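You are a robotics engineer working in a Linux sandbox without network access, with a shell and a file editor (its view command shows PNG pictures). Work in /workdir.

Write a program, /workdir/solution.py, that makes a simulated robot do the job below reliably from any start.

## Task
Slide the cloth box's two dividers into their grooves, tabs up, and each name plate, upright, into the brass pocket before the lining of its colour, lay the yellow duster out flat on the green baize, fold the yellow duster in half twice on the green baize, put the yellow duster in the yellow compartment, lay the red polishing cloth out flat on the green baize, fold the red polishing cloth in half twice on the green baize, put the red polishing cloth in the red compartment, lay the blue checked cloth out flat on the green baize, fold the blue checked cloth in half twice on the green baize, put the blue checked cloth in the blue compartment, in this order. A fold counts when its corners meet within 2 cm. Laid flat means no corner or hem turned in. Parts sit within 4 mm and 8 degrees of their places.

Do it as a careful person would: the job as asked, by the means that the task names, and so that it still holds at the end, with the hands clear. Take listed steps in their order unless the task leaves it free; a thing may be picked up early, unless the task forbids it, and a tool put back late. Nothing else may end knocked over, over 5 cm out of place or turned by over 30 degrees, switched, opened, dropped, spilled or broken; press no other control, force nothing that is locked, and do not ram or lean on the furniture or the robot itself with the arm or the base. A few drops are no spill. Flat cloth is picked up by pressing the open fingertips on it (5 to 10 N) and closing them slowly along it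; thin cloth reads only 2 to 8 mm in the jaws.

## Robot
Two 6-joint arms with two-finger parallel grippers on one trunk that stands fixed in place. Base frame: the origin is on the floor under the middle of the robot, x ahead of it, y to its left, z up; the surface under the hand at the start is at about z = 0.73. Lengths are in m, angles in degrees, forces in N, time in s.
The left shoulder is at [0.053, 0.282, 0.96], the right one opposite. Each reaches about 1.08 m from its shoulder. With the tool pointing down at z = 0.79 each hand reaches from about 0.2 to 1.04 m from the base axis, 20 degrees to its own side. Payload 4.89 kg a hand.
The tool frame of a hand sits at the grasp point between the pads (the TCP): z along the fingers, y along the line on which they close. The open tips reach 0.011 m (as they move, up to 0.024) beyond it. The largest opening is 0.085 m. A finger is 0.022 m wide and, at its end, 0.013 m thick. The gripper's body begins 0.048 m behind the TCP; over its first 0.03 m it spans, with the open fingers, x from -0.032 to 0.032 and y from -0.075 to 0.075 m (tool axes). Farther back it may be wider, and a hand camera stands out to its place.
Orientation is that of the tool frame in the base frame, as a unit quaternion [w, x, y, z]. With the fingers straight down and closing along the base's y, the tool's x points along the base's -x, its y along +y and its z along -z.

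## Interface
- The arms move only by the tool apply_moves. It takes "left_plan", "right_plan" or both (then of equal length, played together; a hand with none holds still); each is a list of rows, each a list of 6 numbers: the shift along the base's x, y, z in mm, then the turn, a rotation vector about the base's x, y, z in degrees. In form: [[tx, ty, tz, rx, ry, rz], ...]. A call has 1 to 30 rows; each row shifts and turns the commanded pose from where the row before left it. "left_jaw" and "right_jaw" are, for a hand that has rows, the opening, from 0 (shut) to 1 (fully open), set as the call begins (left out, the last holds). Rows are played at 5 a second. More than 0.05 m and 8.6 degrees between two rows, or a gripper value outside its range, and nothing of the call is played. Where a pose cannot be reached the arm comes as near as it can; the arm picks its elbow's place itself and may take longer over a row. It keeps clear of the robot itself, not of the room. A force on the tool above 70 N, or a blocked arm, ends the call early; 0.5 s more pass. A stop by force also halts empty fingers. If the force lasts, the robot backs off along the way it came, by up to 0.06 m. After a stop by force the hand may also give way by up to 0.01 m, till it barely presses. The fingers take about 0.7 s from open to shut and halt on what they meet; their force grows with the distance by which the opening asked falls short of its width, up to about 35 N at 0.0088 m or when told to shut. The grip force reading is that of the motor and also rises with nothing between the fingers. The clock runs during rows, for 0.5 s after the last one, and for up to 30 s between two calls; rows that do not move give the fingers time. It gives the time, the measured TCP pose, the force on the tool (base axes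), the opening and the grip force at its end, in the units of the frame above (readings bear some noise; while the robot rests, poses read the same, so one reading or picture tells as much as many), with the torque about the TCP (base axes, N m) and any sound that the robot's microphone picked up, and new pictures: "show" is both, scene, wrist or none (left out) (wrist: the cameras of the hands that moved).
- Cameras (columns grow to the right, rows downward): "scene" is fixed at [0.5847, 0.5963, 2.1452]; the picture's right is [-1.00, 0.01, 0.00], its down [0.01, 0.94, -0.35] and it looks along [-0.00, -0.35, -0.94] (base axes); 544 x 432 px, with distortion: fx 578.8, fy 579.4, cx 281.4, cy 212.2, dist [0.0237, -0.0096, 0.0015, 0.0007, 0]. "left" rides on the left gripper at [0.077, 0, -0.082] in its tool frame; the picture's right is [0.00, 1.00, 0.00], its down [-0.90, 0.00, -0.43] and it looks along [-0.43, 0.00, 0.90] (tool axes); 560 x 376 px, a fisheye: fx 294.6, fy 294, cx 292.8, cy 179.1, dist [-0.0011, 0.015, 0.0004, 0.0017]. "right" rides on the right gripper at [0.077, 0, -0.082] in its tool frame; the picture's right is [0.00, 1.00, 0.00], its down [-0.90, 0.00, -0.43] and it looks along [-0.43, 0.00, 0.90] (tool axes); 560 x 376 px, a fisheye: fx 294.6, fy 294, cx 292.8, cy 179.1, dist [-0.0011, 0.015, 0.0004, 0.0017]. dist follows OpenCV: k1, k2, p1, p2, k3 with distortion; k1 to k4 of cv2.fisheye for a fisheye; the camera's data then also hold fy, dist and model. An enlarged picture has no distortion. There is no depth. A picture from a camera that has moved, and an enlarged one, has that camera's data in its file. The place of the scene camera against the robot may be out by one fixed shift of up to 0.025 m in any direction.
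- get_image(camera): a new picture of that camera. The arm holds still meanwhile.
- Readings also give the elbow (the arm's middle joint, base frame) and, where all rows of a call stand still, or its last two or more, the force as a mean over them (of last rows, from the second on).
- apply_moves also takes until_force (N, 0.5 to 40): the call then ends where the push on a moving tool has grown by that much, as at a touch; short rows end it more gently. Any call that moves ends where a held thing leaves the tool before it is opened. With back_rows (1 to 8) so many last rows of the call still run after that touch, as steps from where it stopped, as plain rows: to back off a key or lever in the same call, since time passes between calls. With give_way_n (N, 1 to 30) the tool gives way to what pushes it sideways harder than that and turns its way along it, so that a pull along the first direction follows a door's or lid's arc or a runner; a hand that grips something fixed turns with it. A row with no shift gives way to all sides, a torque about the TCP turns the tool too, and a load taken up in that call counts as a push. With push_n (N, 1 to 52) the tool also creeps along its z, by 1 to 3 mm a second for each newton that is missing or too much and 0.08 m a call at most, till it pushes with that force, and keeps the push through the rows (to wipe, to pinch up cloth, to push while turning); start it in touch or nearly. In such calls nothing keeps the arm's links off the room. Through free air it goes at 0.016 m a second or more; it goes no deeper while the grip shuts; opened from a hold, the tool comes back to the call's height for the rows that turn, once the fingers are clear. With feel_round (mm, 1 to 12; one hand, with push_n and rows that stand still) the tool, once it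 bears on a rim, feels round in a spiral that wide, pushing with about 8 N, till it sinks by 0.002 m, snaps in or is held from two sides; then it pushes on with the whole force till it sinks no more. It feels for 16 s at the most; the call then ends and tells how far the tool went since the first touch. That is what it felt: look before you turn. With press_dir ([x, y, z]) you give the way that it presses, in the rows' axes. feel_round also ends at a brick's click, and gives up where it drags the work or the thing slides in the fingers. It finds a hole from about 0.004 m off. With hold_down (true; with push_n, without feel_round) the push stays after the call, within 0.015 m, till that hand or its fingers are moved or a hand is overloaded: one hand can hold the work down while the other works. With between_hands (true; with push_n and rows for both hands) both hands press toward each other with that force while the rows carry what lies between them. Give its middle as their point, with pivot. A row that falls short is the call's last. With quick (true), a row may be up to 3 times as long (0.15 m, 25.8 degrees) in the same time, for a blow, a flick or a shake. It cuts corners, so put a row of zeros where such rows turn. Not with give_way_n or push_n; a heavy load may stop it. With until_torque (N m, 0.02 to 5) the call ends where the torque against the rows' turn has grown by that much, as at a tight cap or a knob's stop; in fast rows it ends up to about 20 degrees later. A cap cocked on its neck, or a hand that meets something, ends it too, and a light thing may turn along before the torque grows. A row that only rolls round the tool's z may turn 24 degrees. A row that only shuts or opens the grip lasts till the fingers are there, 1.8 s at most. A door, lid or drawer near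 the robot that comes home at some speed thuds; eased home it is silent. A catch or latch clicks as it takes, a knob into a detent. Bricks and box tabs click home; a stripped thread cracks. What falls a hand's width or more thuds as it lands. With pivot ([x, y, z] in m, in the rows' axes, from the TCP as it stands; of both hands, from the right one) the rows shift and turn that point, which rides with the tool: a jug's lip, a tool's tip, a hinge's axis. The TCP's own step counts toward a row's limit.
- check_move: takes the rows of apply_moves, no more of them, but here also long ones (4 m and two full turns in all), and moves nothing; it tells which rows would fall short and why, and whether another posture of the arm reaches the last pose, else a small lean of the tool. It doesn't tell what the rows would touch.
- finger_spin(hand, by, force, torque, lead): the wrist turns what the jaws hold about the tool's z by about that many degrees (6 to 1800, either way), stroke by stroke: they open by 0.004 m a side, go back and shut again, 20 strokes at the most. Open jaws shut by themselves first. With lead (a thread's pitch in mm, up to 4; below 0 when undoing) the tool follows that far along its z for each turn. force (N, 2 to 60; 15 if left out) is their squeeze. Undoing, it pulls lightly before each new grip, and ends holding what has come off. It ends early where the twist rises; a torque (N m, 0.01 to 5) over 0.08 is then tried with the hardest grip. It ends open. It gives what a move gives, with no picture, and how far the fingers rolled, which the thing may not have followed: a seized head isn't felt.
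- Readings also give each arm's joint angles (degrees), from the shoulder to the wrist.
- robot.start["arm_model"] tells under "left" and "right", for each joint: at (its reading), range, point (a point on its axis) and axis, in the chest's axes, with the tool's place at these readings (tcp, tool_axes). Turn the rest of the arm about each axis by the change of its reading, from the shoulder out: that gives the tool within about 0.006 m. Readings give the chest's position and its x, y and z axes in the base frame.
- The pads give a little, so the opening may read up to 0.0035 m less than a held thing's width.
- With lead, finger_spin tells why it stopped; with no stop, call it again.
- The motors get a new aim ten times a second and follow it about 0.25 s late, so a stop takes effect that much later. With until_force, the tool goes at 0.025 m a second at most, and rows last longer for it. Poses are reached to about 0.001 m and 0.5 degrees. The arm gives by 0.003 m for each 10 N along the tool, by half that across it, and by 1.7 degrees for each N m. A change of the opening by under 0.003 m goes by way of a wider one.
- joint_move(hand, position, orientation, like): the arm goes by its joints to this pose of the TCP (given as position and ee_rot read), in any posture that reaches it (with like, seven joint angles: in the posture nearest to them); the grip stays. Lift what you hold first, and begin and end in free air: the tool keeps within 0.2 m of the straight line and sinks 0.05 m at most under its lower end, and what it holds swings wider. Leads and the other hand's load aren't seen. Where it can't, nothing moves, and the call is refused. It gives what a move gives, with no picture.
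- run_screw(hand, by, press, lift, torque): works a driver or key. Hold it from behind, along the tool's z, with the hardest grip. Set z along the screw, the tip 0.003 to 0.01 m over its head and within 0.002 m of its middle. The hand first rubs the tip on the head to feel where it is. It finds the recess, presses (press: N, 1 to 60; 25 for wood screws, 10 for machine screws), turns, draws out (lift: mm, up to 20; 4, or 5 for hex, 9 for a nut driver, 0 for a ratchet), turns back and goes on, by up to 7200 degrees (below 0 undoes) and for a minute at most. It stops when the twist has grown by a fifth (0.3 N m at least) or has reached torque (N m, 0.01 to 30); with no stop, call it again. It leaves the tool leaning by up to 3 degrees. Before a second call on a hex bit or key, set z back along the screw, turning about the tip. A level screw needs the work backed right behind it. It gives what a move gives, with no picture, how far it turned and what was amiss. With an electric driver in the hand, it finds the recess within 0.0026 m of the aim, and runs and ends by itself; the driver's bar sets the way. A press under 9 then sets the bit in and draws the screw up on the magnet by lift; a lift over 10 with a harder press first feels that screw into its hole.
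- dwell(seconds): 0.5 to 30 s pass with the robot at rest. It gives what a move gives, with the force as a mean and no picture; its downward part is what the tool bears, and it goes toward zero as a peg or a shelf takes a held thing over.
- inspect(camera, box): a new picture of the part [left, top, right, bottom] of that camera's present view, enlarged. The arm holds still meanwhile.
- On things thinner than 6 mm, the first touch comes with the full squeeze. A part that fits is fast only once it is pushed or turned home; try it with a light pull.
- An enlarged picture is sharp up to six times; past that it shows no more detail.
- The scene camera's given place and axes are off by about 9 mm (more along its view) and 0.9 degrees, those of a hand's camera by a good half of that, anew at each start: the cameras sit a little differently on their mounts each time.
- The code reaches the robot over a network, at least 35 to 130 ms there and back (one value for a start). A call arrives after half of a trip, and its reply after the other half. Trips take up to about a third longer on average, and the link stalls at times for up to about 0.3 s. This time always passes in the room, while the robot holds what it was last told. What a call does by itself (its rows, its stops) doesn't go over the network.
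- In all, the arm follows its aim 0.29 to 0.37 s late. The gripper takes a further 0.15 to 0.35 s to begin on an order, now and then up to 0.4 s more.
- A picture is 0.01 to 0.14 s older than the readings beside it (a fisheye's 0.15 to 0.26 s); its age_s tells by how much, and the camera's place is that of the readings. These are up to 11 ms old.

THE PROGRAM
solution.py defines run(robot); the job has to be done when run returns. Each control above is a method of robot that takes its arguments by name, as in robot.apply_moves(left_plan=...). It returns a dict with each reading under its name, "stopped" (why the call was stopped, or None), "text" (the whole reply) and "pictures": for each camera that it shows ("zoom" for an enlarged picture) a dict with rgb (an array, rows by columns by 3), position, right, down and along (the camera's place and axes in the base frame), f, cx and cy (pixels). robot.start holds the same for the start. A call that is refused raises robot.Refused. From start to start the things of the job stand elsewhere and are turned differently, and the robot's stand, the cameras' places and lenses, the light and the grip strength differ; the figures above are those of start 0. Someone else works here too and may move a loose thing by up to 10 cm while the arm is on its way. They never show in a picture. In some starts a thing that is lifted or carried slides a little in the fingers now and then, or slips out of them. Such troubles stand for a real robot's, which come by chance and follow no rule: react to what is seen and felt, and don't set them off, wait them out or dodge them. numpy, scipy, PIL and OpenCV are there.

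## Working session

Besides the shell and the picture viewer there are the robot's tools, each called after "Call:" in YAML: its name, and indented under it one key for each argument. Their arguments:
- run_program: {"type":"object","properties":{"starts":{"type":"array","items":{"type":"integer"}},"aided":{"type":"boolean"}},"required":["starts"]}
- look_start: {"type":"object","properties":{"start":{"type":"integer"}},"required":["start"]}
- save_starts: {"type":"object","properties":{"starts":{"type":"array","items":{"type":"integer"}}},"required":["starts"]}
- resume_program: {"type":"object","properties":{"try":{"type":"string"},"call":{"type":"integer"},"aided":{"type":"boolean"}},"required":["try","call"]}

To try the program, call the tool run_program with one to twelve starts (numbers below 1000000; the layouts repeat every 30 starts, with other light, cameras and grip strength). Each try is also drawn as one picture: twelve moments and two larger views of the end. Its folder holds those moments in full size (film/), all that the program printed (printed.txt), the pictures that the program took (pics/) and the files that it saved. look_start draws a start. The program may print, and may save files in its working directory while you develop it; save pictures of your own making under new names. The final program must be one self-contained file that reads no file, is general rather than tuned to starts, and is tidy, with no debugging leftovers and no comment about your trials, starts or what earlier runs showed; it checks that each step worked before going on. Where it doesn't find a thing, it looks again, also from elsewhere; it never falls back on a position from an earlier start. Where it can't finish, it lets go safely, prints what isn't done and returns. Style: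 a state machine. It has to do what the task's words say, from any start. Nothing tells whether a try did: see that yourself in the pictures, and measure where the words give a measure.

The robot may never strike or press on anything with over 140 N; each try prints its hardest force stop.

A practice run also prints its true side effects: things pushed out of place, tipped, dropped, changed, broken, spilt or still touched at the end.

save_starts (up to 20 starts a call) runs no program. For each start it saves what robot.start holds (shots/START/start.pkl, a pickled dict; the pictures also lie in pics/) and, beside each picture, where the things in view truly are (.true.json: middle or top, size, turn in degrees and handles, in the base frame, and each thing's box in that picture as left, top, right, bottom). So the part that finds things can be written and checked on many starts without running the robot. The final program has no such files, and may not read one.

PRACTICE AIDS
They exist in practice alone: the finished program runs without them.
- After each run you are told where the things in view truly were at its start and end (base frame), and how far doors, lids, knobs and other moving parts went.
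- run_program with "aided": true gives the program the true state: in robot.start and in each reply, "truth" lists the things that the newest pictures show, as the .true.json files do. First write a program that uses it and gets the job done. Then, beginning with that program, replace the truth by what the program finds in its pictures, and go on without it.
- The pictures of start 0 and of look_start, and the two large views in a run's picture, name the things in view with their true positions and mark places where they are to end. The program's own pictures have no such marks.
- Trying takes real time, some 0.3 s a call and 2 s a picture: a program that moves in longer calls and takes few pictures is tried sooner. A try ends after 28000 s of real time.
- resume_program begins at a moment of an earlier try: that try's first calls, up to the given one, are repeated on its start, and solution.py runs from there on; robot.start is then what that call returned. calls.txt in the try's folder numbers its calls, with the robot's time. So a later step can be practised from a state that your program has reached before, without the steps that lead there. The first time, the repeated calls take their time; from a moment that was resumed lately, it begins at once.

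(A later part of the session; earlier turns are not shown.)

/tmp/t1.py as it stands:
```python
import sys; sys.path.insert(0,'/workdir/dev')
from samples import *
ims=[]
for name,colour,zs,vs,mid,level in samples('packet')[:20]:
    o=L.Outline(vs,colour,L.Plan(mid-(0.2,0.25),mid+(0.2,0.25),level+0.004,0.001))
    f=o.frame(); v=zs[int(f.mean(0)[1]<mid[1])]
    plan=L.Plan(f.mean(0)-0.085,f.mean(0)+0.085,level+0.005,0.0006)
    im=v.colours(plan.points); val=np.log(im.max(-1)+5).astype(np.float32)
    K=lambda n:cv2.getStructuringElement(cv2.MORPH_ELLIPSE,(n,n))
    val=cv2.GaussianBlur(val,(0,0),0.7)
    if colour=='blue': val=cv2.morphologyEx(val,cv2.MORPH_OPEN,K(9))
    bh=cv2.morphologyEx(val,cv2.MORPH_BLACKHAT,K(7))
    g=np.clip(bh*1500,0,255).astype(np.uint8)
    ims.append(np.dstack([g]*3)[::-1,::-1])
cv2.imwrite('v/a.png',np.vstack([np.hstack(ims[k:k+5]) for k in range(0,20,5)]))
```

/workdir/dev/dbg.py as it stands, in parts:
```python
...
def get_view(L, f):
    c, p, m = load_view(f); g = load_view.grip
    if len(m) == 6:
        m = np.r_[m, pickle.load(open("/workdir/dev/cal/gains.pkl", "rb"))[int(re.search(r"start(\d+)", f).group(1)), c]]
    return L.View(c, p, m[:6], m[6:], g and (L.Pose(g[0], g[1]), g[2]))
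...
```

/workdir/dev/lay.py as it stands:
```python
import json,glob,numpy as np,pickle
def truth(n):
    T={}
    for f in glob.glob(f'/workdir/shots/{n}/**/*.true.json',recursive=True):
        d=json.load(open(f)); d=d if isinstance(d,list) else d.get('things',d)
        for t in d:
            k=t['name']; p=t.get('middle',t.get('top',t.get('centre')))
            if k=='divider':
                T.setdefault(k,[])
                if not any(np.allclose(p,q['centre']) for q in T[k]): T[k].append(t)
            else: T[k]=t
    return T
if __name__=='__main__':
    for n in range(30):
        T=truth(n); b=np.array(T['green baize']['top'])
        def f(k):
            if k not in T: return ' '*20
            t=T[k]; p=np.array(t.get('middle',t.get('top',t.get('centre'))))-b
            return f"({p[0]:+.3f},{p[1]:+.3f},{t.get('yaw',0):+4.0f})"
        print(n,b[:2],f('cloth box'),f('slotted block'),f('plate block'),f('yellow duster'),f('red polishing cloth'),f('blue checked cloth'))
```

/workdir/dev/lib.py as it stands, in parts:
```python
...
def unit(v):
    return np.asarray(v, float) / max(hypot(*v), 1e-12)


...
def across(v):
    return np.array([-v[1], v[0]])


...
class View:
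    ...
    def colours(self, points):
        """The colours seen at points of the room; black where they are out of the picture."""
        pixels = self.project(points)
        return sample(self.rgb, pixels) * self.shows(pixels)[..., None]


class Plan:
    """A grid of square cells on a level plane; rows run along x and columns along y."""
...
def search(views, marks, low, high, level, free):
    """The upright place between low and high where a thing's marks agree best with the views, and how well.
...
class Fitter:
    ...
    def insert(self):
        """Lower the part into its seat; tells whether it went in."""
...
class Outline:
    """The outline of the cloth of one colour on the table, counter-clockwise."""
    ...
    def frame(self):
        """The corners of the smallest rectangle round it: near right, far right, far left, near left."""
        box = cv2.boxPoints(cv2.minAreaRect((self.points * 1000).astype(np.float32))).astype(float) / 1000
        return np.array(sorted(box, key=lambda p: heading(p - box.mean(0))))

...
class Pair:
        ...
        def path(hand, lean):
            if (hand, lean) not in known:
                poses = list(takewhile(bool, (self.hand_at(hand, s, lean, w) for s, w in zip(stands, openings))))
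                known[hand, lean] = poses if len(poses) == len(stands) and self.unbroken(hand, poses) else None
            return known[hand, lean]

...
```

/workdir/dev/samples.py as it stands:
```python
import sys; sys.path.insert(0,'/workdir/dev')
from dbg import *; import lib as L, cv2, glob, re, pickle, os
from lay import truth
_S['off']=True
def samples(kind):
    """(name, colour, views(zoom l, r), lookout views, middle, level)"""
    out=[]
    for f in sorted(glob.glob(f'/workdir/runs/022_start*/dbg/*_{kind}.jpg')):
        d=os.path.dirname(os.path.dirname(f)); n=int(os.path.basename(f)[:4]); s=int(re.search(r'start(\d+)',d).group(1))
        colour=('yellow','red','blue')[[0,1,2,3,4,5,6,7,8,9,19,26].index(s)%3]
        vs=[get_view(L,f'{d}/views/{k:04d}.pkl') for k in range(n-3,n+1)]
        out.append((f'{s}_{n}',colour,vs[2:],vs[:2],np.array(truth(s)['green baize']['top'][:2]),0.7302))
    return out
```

View /workdir/v/a.png

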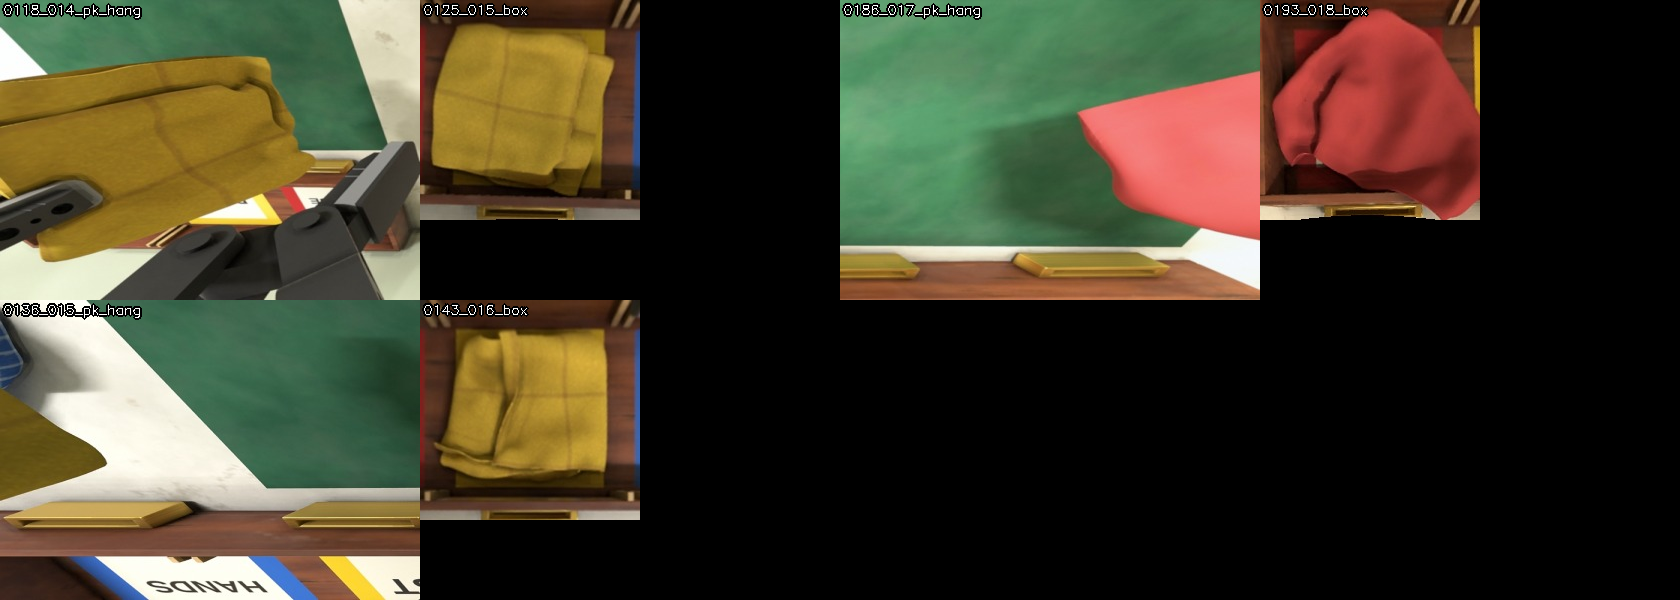

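```bash
cd /workdir && sed -i 's/^from dbg import \*; import lib/from dbg import *; from dbg import _S; import lib/' dev/samples.py && python3 /tmp/t1.py
```

```text
(no output)
```

View /workdir/v/a.png

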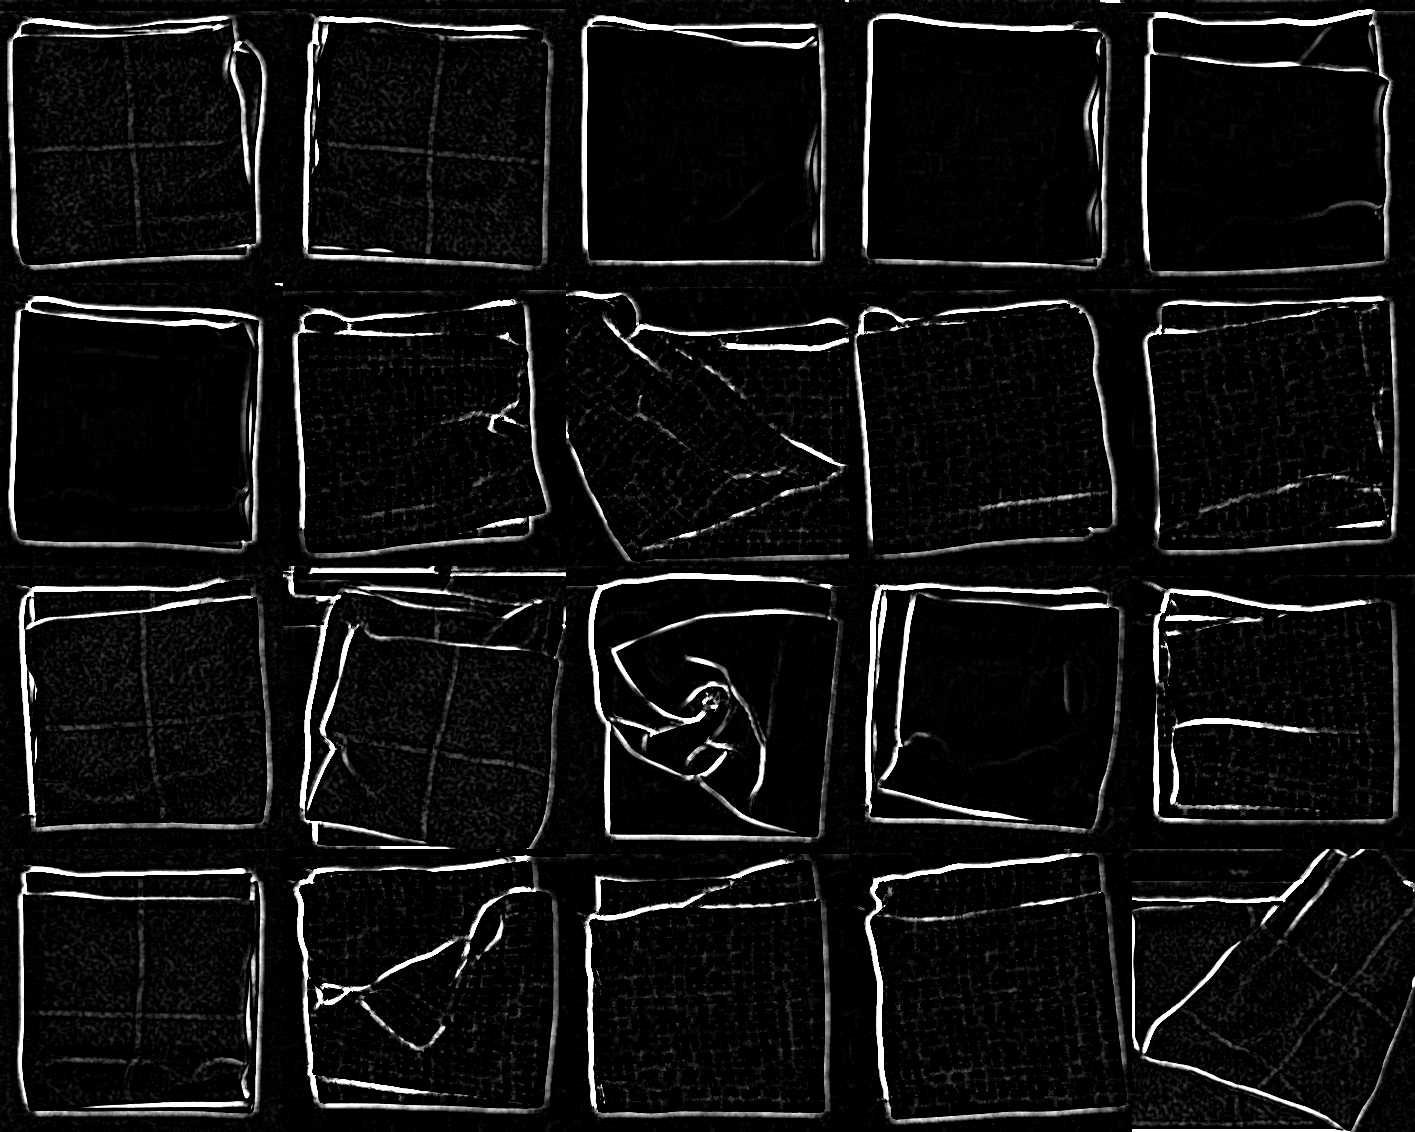

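```bash
cd /workdir && python3 - <<'E'
import re,glob,ast,numpy as np
np.set_printoptions(precision=1,suppress=True,linewidth=200)
def order(C):
    C=np.array(C)[:,:2]; c=C.mean(0); return np.array(sorted(C,key=lambda p:np.arctan2(*(p-c)[::-1])))*1000
R=[]
for f in sorted(glob.glob('runs/022_start*/log.txt')):
    for l in open(f):
        m=re.search(r'\] (state|strip) (\w+) area ([\d.]+) sides \[([^\]]*)\] stray ([\d.]+) (\[.*?\]) (\[\[.*\]\])',l)
        if m:
            C=order(ast.literal_eval(m.group(7)))
            if m.group(1)=='state': F=C
            else:
                u=(F[1]+F[2]-F[0]-F[3]); u/=np.linalg.norm(u); v=np.array([-u[1],u[0]])
                o=[]
                for n,fa in ((0,1),(3,2)):
                    S=(F[fa]-F[n])@u; w=(C[fa]-C[n])@u; over=(C[fa]-F[fa])@u; mm=2*w-S
                    o+=[S,w,over,mm,over-mm]
                R.append(o); print(f.split('/')[1][4:],m.group(2),np.array(o[:5]),np.array(o[5:]),'lat',(C-F)@v, way)
        elif 'fold one' in l: way=re.search(r'fold one \[(.*?)\]',l).group(1)+l[l.rindex('('):-1]
print(np.median(R,0),np.std(R,0))
E
```

```text
start0 yellow [269.1 125.   -7.2 -19.1  11.9] [270.1 134.1  -8.9  -1.9  -7. ] lat [-4.6 -5.8  3.2  1.7] 0.9997 0.0262(0, 0)
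start0 yellow [260.1 130.  -12.9  -0.1 -12.8] [268.1 134.2   3.1   0.2   2.9] lat [-4.1 -2.3 -5.9 -1.6]  0.9994 -0.0334(0, 0)
start1 red [263. 135.  -1.   7.  -8.] [274.1 132.9 -10.   -8.3  -1.7] lat [ 0.2  1.  -1.8  6.1]  1.     -0.0074(0, 0)
start1 red [261.3 133.1  -3.1   4.9  -8. ] [260.9 133.1  -2.1   5.3  -7.4] lat [-0.4  3.9  1.9 10.6]  0.9993 -0.0373(0, 0)
start19 red [275.  124.   -9.  -26.9  17.9] [262.  144.9  32.9  27.9   5.1] lat [-4.8  0.1 -9.2  1.2] 0.999  0.0458(0, 0)
start19 red [262.2 129.9  -9.   -2.3  -6.7] [262.6 122.4   3.9 -17.9  21.8] lat [-0.2  0.5  2.2  1. ]  1.     -0.0077(0, 0)
start2 blue [273. 120. -10. -33.  23.] [263. 129.  -4.  -5.   1.] lat [-9.7 -2.   5.  -1.8] 0.998  0.0638(0, 0)
start2 blue [271.  123.9  -9.9 -23.3  13.4] [273.1 141.2  -2.8   9.2 -12. ] lat [-8.7 -3.2 -9.1 -5.9]  1.     -0.0074(0, 0)
start26 blue [271.  131.8   4.9  -7.3  12.3] [270.1 126.9 -15.2 -16.3   1.1] lat [-3.6  4.1 10.7 -0.9] 1.     0.0076(0, 0)
start26 blue [273.3 137.1  -1.    0.9  -1.9] [270.  132.1  -6.8  -5.8  -0.9] lat [ 2.5 -1.   7.2  2.7] 0.9995 0.0303(0, 0)
start3 yellow [263.1 138.4   9.4  13.8  -4.3] [274.6 134.9  -6.8  -4.7  -2. ] lat [-1.7  8.5  4.3 14.3] 0.9998 0.0221(20, 0)
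start3 yellow [272.5 133.4  -0.5  -5.7   5.2] [265.2 136.2  33.    7.2  25.8] lat [ -9.1 -10.  -18.4   5.1]  0.9996 -0.0299(10, 0)
start4 red [260.1 145.6  17.8  31.2 -13.3] [273.3 109.4   1.2 -54.4  55.6] lat [-6.   4.7 -6.   2.2]  0.9999 -0.0114(0, 0)
start4 red [276.  131.1 -10.  -13.9   3.9] [273.  126.9 -12.  -19.2   7.2] lat [-2.   0.1  2.2  7. ]  0.9995 -0.0305(0, 0)
start5 blue [271.  124.   -6.  -23.1  17.1] [263.  130.2   6.1  -2.7   8.9] lat [-2.9 -0.1 -9.9 -1.9] 0.9997 0.0224(0, 0)
start6 yellow [272.3 129.1  -5.  -14.1   9.1] [271.4 136.2   0.9   1.   -0.1] lat [-0.1  0.8  2.   1.8]  0.9994 -0.0332(0, 0)
start8 blue [268.2 134.    2.9  -0.2   3.2] [273.1 123.9  -9.8 -25.4  15.5] lat [ 1.7 -2.1  5.3 10.6] 1. 0.(0, 0)
start8 blue [270.  136.9  10.    3.8   6.2] [272. 132.   1.  -8.   9.] lat [-10.2   9.1  -5.   -1.2] 0.9999 0.0114(0, 0)
start8 blue [261.1 135.3  10.1   9.5   0.6] [274.  139.1   3.    4.2  -1.2] lat [-7.3  6.8  1.9 -5.3] 0.9986 0.0536(0, 0)
start9 yellow [268. 136.   1.   4.  -3.] [267. 134.   2.   1.   1.] lat [-8.5 -7.  -6.  -2.5]  0.9999 -0.0152(0, 0)
start9 yellow [272.  111.   -8.9 -50.   41.1] [264.1 107.9  -4.1 -48.4  44.3] lat [ 1.3  2.2 -3.9  4.3] 0.9997 0.0228(0, 0)
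[270.  131.8  -3.1  -2.3   3.9 270.1 132.9  -2.1  -4.7   1.1] [ 5.1  7.3  8.2 17.7 12.9  4.6  8.8 12.  18.  16.3]
```

```bash
cd /workdir && cat > /tmp/t2.py <<'E'
import sys; sys.path.insert(0,'/workdir/dev')
from samples import *
np.set_printoptions(precision=0,suppress=True,linewidth=200)
R=[]
for name,colour,zs,vs,mid,level in samples('strip'):
    s,n=map(int,name.split('_')); d=f'runs/022_start{s}'
    ks=[k for k in sorted(int(os.path.basename(f)[:4]) for f in glob.glob(d+'/views/*.pkl')) if k<n-3]
    ks=[k for k in ks if k-1 in ks][-1]
    P=lambda h:L.Plan(mid-(0.2,0.25),mid+(0.2,0.25),level+h,0.001)
    F=L.Outline([get_view(L,f'{d}/views/{k:04d}.pkl') for k in (ks-1,ks)],colour,P(0.002)); O=L.Outline(vs,colour,P(0.003))
    q=F.frame(); u=L.unit(q[1]-q[0]); v=L.across(u); c=q.mean(0)
    def ext(o,y):
        p=o.points[np.abs((o.points-c)@v-y)<0.012]; a=(p-c)@u; m=(a.min()+a.max())/2
        return np.median(a[a<m])*1000,np.median(a[a>m])*1000
    row=[]
    for y in (-0.1,0,0.1):
        n0,f0=ext(F,y); n1,f1=ext(O,y); row.append([f0-n0,f1-n1,f1-f0,n1-(n0+f0)/2])
    R.append(np.ravel(row)); print(f'{name:8s}{colour:7s}',*np.array(row))
print(np.median(R,0).reshape(3,4),np.std(R,0).reshape(3,4))
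E
python3 /tmp/t2.py; awk '/fold one/,/strip/' runs/022_start8/log.txt | head -34 | cut -c1-230 | grep -v look
```

```text
0_84    yellow  [275. 140.  -0.  -2.] [272. 135.  -6.  -5.] [275. 138.  -9.  -9.]
0_225   yellow  [276. 137.  -9.  -8.] [272. 133.  -8.  -5.] [276. 137.  -2.  -1.]
1_139   red     [277. 136. -13. -10.] [272. 132. -13.  -9.] [275. 136.  -8.  -6.]
1_260   red     [273. 138. -10. -12.] [269. 135.  -8.  -9.] [261. 136.  -1.  -6.]
19_119  red     [274. 138.   5.   4.] [269. 138.   6.   3.] [274. 146.  17.   9.]
19_279  red     [273. 131.  -5.   0.] [268. 132.   3.   5.] [272. 135.   5.   6.]
2_171   blue    [276. 137.   1.   2.] [271. 137.   2.   0.] [278. 134. -14.  -9.]
2_268   blue    [276. 139.   0.  -1.] [271. 135.  -1.  -1.] [277. 140.  -7.  -9.]
26_93   blue    [279. 140.   4.   3.] [273. 140.   3.  -0.] [278. 139.  -9.  -9.]
26_221  blue    [279. 143.   2.  -1.] [271. 142.   8.   0.] [276. 140.  -3.  -5.]
3_105   yellow  [274. 139.  -2.  -4.] [270. 131.  -8.  -4.] [271. 132.  -8.  -4.]
3_266   yellow  [273. 141.   6.   2.] [268. 148.  26.  11.] [275. 155.  37.  19.]
4_179   red     [268. 143.  11.   2.] [271. 130.   6.  11.] [273. 118.   3.  21.]
4_346   red     [276. 139.   0.  -1.] [268. 136.   3.   1.] [271. 135.  -1.  -0.]
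5_152   blue    [277. 126.  -9.   4.] [277. 123. -14.   1.] [278. 134.  -5.   1.]
6_72    yellow  [275. 135.   0.   3.] [268. 134.   3.   3.] [274. 140.   1.  -2.]
8_96    blue    [277. 143.   8.   3.] [275. 140.   7.   5.] [278. 143.   8.   4.]
8_227   blue    [280. 143.   8.   5.] [275. 143.   9.   4.] [277. 135.  -1.   3.]
8_363   blue    [275. 148.  12.   1.] [273. 146.  13.   3.] [276. 143.   6.   1.]
9_170   yellow  [273. 140.   3.  -0.] [268. 133.   0.   1.] [274. 132.  -3.   2.]
9_265   yellow  [275. 109. -13.  15.] [265. 110.  -6.  16.] [274. 111.  -7.  19.]
[[275. 139.   0.   1.]
 [271. 135.   3.   1.]
 [275. 136.  -2.  -0.]] [[ 3.  8.  7.  6.]
 [ 3.  8.  9.  6.]
 [ 4.  9. 11.  9.]]
[c76 t118 r366] fold one [1. 0.] [ 0.3906  0.083   0.     90.6535  0.231   0.    ] [ 0.6261  0.0919  0.01   90.      0.231   0.    ] (0, 0)
[c77 t121 r368]   mv  L4 [0.3897 0.1975 0.8384] F[0.4, -0.3, 0.0] T[0.0, 0.01, 0.01] w44.5 R4 [ 0.3921 -0.0343  0.8444] F[-0.1, -0.1, -0.2] T[0.0, -0.01, 0.01] w44.3 errl[ 0.4 -1.  -3.6] errr[ 0.2 -1.8  2.4] {'quick': True} 
[c78 t122 r369]   mv  L4 [0.3898 0.1971 0.7546] F[0.2, 1.5, -0.4] T[0.0, 0.0, 0.01] w44.5 R4 [ 0.3931 -0.0317  0.7529] F[-0.4, -0.8, 5.3] T[-0.07, -0.13, -0.05] w44.9 errl[ 0.5 -1.4  2.1] errr[1.2 0.8 0.4]  
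[c79 t124 r372]   mv  L2 [0.3901 0.1971 0.753 ] F[-0.26, 0.13, 4.01] T[0.02, -0.18, -0.01] w44.5 R2 [ 0.3929 -0.0318  0.7529] F[-0.3, -1.17, 6.16] T[-0.05, -0.17, -0.05] w44.9 {'push_n': 7} 
[c80 t125 r379]   mv  L2 [0.3912 0.1971 0.7555] F[0.65, -0.91, 8.27] T[0.02, -0.03, 0.01] w1.8 R2 [ 0.3939 -0.0306  0.7557] F[1.07, -0.92, 8.21] T[-0.05, 0.11, 0.02] w2.5 {'push_n': 7} 
[c81 t129 r423]   mv  L15 [0.6264 0.2073 0.7617] F[0.3, 0.1, -0.9] T[0.01, 0.04, 0.04] w1.8 R15 [ 0.625  -0.0249  0.7615] F[-0.8, -0.8, 0.6] T[0.02, -0.04, 0.04] w1.5 errl[ 0.3 -0.1 -2.7] errr[-1.1 -1.3 -2.9]  
[c82 t130 r429]   mv  L1 [0.6262 0.2073 0.7616] F[0.05, -0.05, 0.07] T[0.0, 0.0, 0.02] w17.5 R1 [ 0.6249 -0.0249  0.7614] F[-0.13, 0.0, 0.27] T[0.0, 0.02, 0.0] w17.7  
[c83 t132 r432]   mv  L4 [0.655  0.2077 0.7898] F[-0.7, 0.0, 0.1] T[0.01, -0.01, 0.0] w17.5 R4 [ 0.656  -0.0233  0.7893] F[0.3, 0.3, -0.9] T[-0.03, 0.0, -0.01] w17.7 errl[-1.1  0.3  0.3] errr[-0.1  0.3 -0.2]  
[c84 t132 r435] RES released1 [124, 125, 271, 276, 300, 301] [[1, 141, 15], [3, -135, 1], [127, -132, 3], [126, 139, 5]]
[c85 t133 r436]   mv  L2 [0.613  0.2051 0.7886] F[0.3, -0.9, 0.8] T[0.03, 0.01, -0.01] w0.2 R2 [ 0.6114 -0.0226  0.7891] F[-0.2, 0.3, 0.1] T[-0.02, 0.04, 0.01] w0.0 errl[ 0.9 -2.3 -0.8] errr[-0.7  1.  -0.3]  
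[c86 t134 r438]   mv  L3 [0.611  0.2083 0.7562] F[0.1, 0.9, 2.6] T[0.02, 0.01, 0.04] w0.2 R3 [ 0.6129 -0.0242  0.7559] F[-0.7, 0.2, 2.4] T[0.0, 0.03, 0.02] w0.0 errl[-1.1  0.9  1.3] errr[ 0.8 -0.6  1. ]  
[c87 t136 r440]   mv  L2 [0.611  0.2082 0.756 ] F[-0.89, 0.13, 6.01] T[0.09, 0.02, -0.01] w0.2 R2 [ 0.6129 -0.0241  0.7558] F[-1.02, -0.26, 5.71] T[0.01, 0.03, 0.0] w0.0 {'push_n': 7} 
[c88 t137 r446]   mv  L2 [0.6156 0.2082 0.7564] F[-2.3, -1.7, 6.6] T[-0.01, 0.02, 0.0] w10.7 R2 [ 0.6184 -0.0236  0.7562] F[-1.5, -0.1, 8.4] T[-0.05, 0.05, 0.0] w11.2 {'push_n': 7} 
[c89 t139 r452]   mv  L2 [0.622  0.2086 0.756 ] F[-0.1, -0.5, 3.2] T[0.03, 0.0, 0.02] w22.7 R2 [ 0.6245 -0.0238  0.7559] F[-0.8, -0.2, 6.5] T[-0.01, 0.05, 0.0] w23.2 {'push_n': 7} 
[c90 t140 r454]   mv  L2 [0.6269 0.2081 0.7551] F[-2.6, 0.3, 6.4] T[0.05, 0.11, 0.02] w34.1 R2 [ 0.6291 -0.0238  0.7551] F[-0.5, 1.3, 5.6] T[0.0, 0.14, 0.01] w34.6 {'push_n': 7} 
[c91 t141 r456]   mv  L1 [0.6271 0.2088 0.793 ] F[1.5, 0.2, -0.3] T[0.0, -0.01, -0.02] w33.2 R1 [ 0.6303 -0.0246  0.7935] F[-0.6, -0.8, 0.1] T[-0.01, 0.02, 0.01] w34.6  
[c91 t141 r457] check every row is in reach
[c92 t143 r458]   mv  L6 [0.5164 0.1851 1.0272] F[-1.41, -0.22, 0.83] T[0.0, -0.01, 0.01] w84.7 R6 [ 0.5161 -0.0053  1.0228] F[-1.44, -0.09, 0.81] T[-0.01, -0.01, -0.01] w85.0 errl[-1.7 -0.3  2.8] errr[-2.  -0.7 -1.6] {'quick': Tr
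[c94 t143 r462] strip blue area 0.0383 sides [0.135  0.2681 0.1311 0.276 ] stray 0.0086 [(91, 1), (101, 0), (89, 9), (90, 2)] [[0.521, 0.231, 0.731], [0.521, -0.045, 0.731], [0.655, -0.044, 0.74], [0.645, 0.229, 0.732]]
[c207 t306 r957] fold one [0.9999 0.0114] [ 0.3856  0.0915  0.     91.0769  0.234   0.    ] [ 0.6206  0.09    0.01   90.656   0.234   0.    ] (0, 0)
[c208 t309 r958]   mv  L4 [0.387  0.2112 0.841 ] F[-0.1, 0.1, -0.2] T[-0.02, -0.03, 0.01] w44.0 R4 [ 0.3841 -0.0251  0.8424] F[-0.3, -0.8, 0.0] T[-0.02, -0.01, 0.0] w44.1 errl[ 3.6  2.7 -1. ] errr[-3.7  0.4  0.4] {'quick': True} 
[c209 t310 r959]   mv  L4 [0.3816 0.2092 0.7535] F[0.6, 0.4, 0.7] T[0.04, -0.07, 0.0] w44.0 R4 [ 0.3883 -0.027   0.7533] F[-1.5, -0.9, 5.1] T[-0.05, -0.1, -0.05] w44.1 errl[-1.8  0.7  1. ] errr[ 0.5 -1.5  0.8]  
[c210 t311 r961]   mv  L2 [0.3828 0.2091 0.7528] F[-0.27, 0.61, 6.09] T[0.09, -0.26, -0.01] w44.3 R2 [ 0.3889 -0.0271  0.7527] F[-0.6, -1.01, 6.24] T[-0.05, -0.21, -0.04] w44.4 {'push_n': 7} 
[c211 t313 r966]   mv  L2 [0.3836 0.2088 0.7556] F[2.63, -0.66, 7.65] T[0.02, -0.09, -0.03] w6.4 R2 [ 0.3894 -0.0261  0.7554] F[3.0, 0.27, 7.85] T[0.01, -0.14, 0.0] w1.9 {'push_n': 7} 
[c212 t317 r980]   mv  L15 [0.6182 0.2085 0.7598] F[-0.1, 0.3, 1.5] T[0.03, 0.03, 0.01] w1.2 R15 [ 0.6198 -0.0284  0.7615] F[-0.2, 0.6, 0.6] T[0.01, 0.0, 0.0] w1.9 errl[-1.1  1.4 -4.6] errr[-2.1 -1.4 -2.9]  
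[c213 t318 r984]   mv  L1 [0.6181 0.2086 0.7595] F[0.14, -0.01, 0.64] T[-0.01, -0.02, -0.03] w17.6 R1 [ 0.6198 -0.0284  0.7614] F[-0.05, 0.33, 0.23] T[-0.01, 0.0, -0.03] w17.9  
[c214 t320 r987]   mv  L4 [0.6487 0.2063 0.7904] F[-0.1, -0.1, -0.2] T[0.01, 0.01, 0.02] w17.6 R4 [ 0.6517 -0.0274  0.7902] F[-0.5, 0.5, 0.6] T[0.02, 0.02, 0.0] w17.9 errl[-0.6 -1.1  0.9] errr[-0.2 -0.8  0.7]  
[c215 t320 r989] RES released1 [124, 125, 277, 278, 304, 305] [[-9, 137, 14], [-3, -141, 14], [122, -137, 9], [115, 140, 16]]
[c216 t322 r990]   mv  L2 [0.6066 0.2072 0.7895] F[-1.1, 0.1, 0.0] T[-0.01, 0.02, -0.03] w0.0 R2 [ 0.6073 -0.0256  0.7893] F[0.3, -0.8, -0.1] T[-0.03, -0.01, -0.05] w0.0 errl[1.3 0.3 0.1] errr[-0.6  1.5 -0.1]  
[c217 t323 r992]   mv  L3 [0.6046 0.2069 0.7559] F[-0.9, -0.7, 3.7] T[0.01, 0.05, 0.02] w0.0 R3 [ 0.6075 -0.0269  0.7561] F[0.3, -0.5, 3.0] T[0.0, 0.01, -0.02] w0.0 errl[-0.7  0.   1. ] errr[-0.4  0.2  1.2]  
```

```bash
cd /workdir && cat > /tmp/t1.py <<'E'
import sys; sys.path.insert(0,'/workdir/dev')
from samples import *
ims=[]
for name,colour,zs,vs,mid,level in samples('strip'):
    o=L.Outline(vs,colour,L.Plan(mid-(0.2,0.25),mid+(0.2,0.25),level+0.004,0.001))
    f=o.frame(); row=[]
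    for v,c in ((zs[0],f[2]),(zs[1],f[1])):
        c=c+0.022*L.unit(f.mean(0)-c)
        plan=L.Plan(c-0.04,c+0.04,level+0.003,0.0006)
        im=v.colours(plan.points); val=np.log(im.max(-1)+5).astype(np.float32)
        K=lambda n:cv2.getStructuringElement(cv2.MORPH_ELLIPSE,(n,n))
        val=cv2.GaussianBlur(val,(0,0),0.7)
        if colour=='blue': val=cv2.morphologyEx(val,cv2.MORPH_OPEN,K(9))
        bh=cv2.morphologyEx(val,cv2.MORPH_BLACKHAT,K(7))
        g=np.clip(bh*1500,0,255).astype(np.uint8)
        row.append(np.vstack([np.clip(im,0,255).astype(np.uint8)[::-1,::-1,::-1],np.dstack([g]*3)[::-1,::-1]]))
    im=np.ascontiguousarray(np.hstack(row)); cv2.putText(im,name,(90,125),0,0.5,(255,255,255),1); ims.append(im)
ims+=[ims[0]*0]*3
cv2.imwrite('v/a.png',np.vstack([np.hstack(ims[k:k+6]) for k in range(0,24,6)]))
E
python3 /tmp/t1.py
```

```text
(no output)
```

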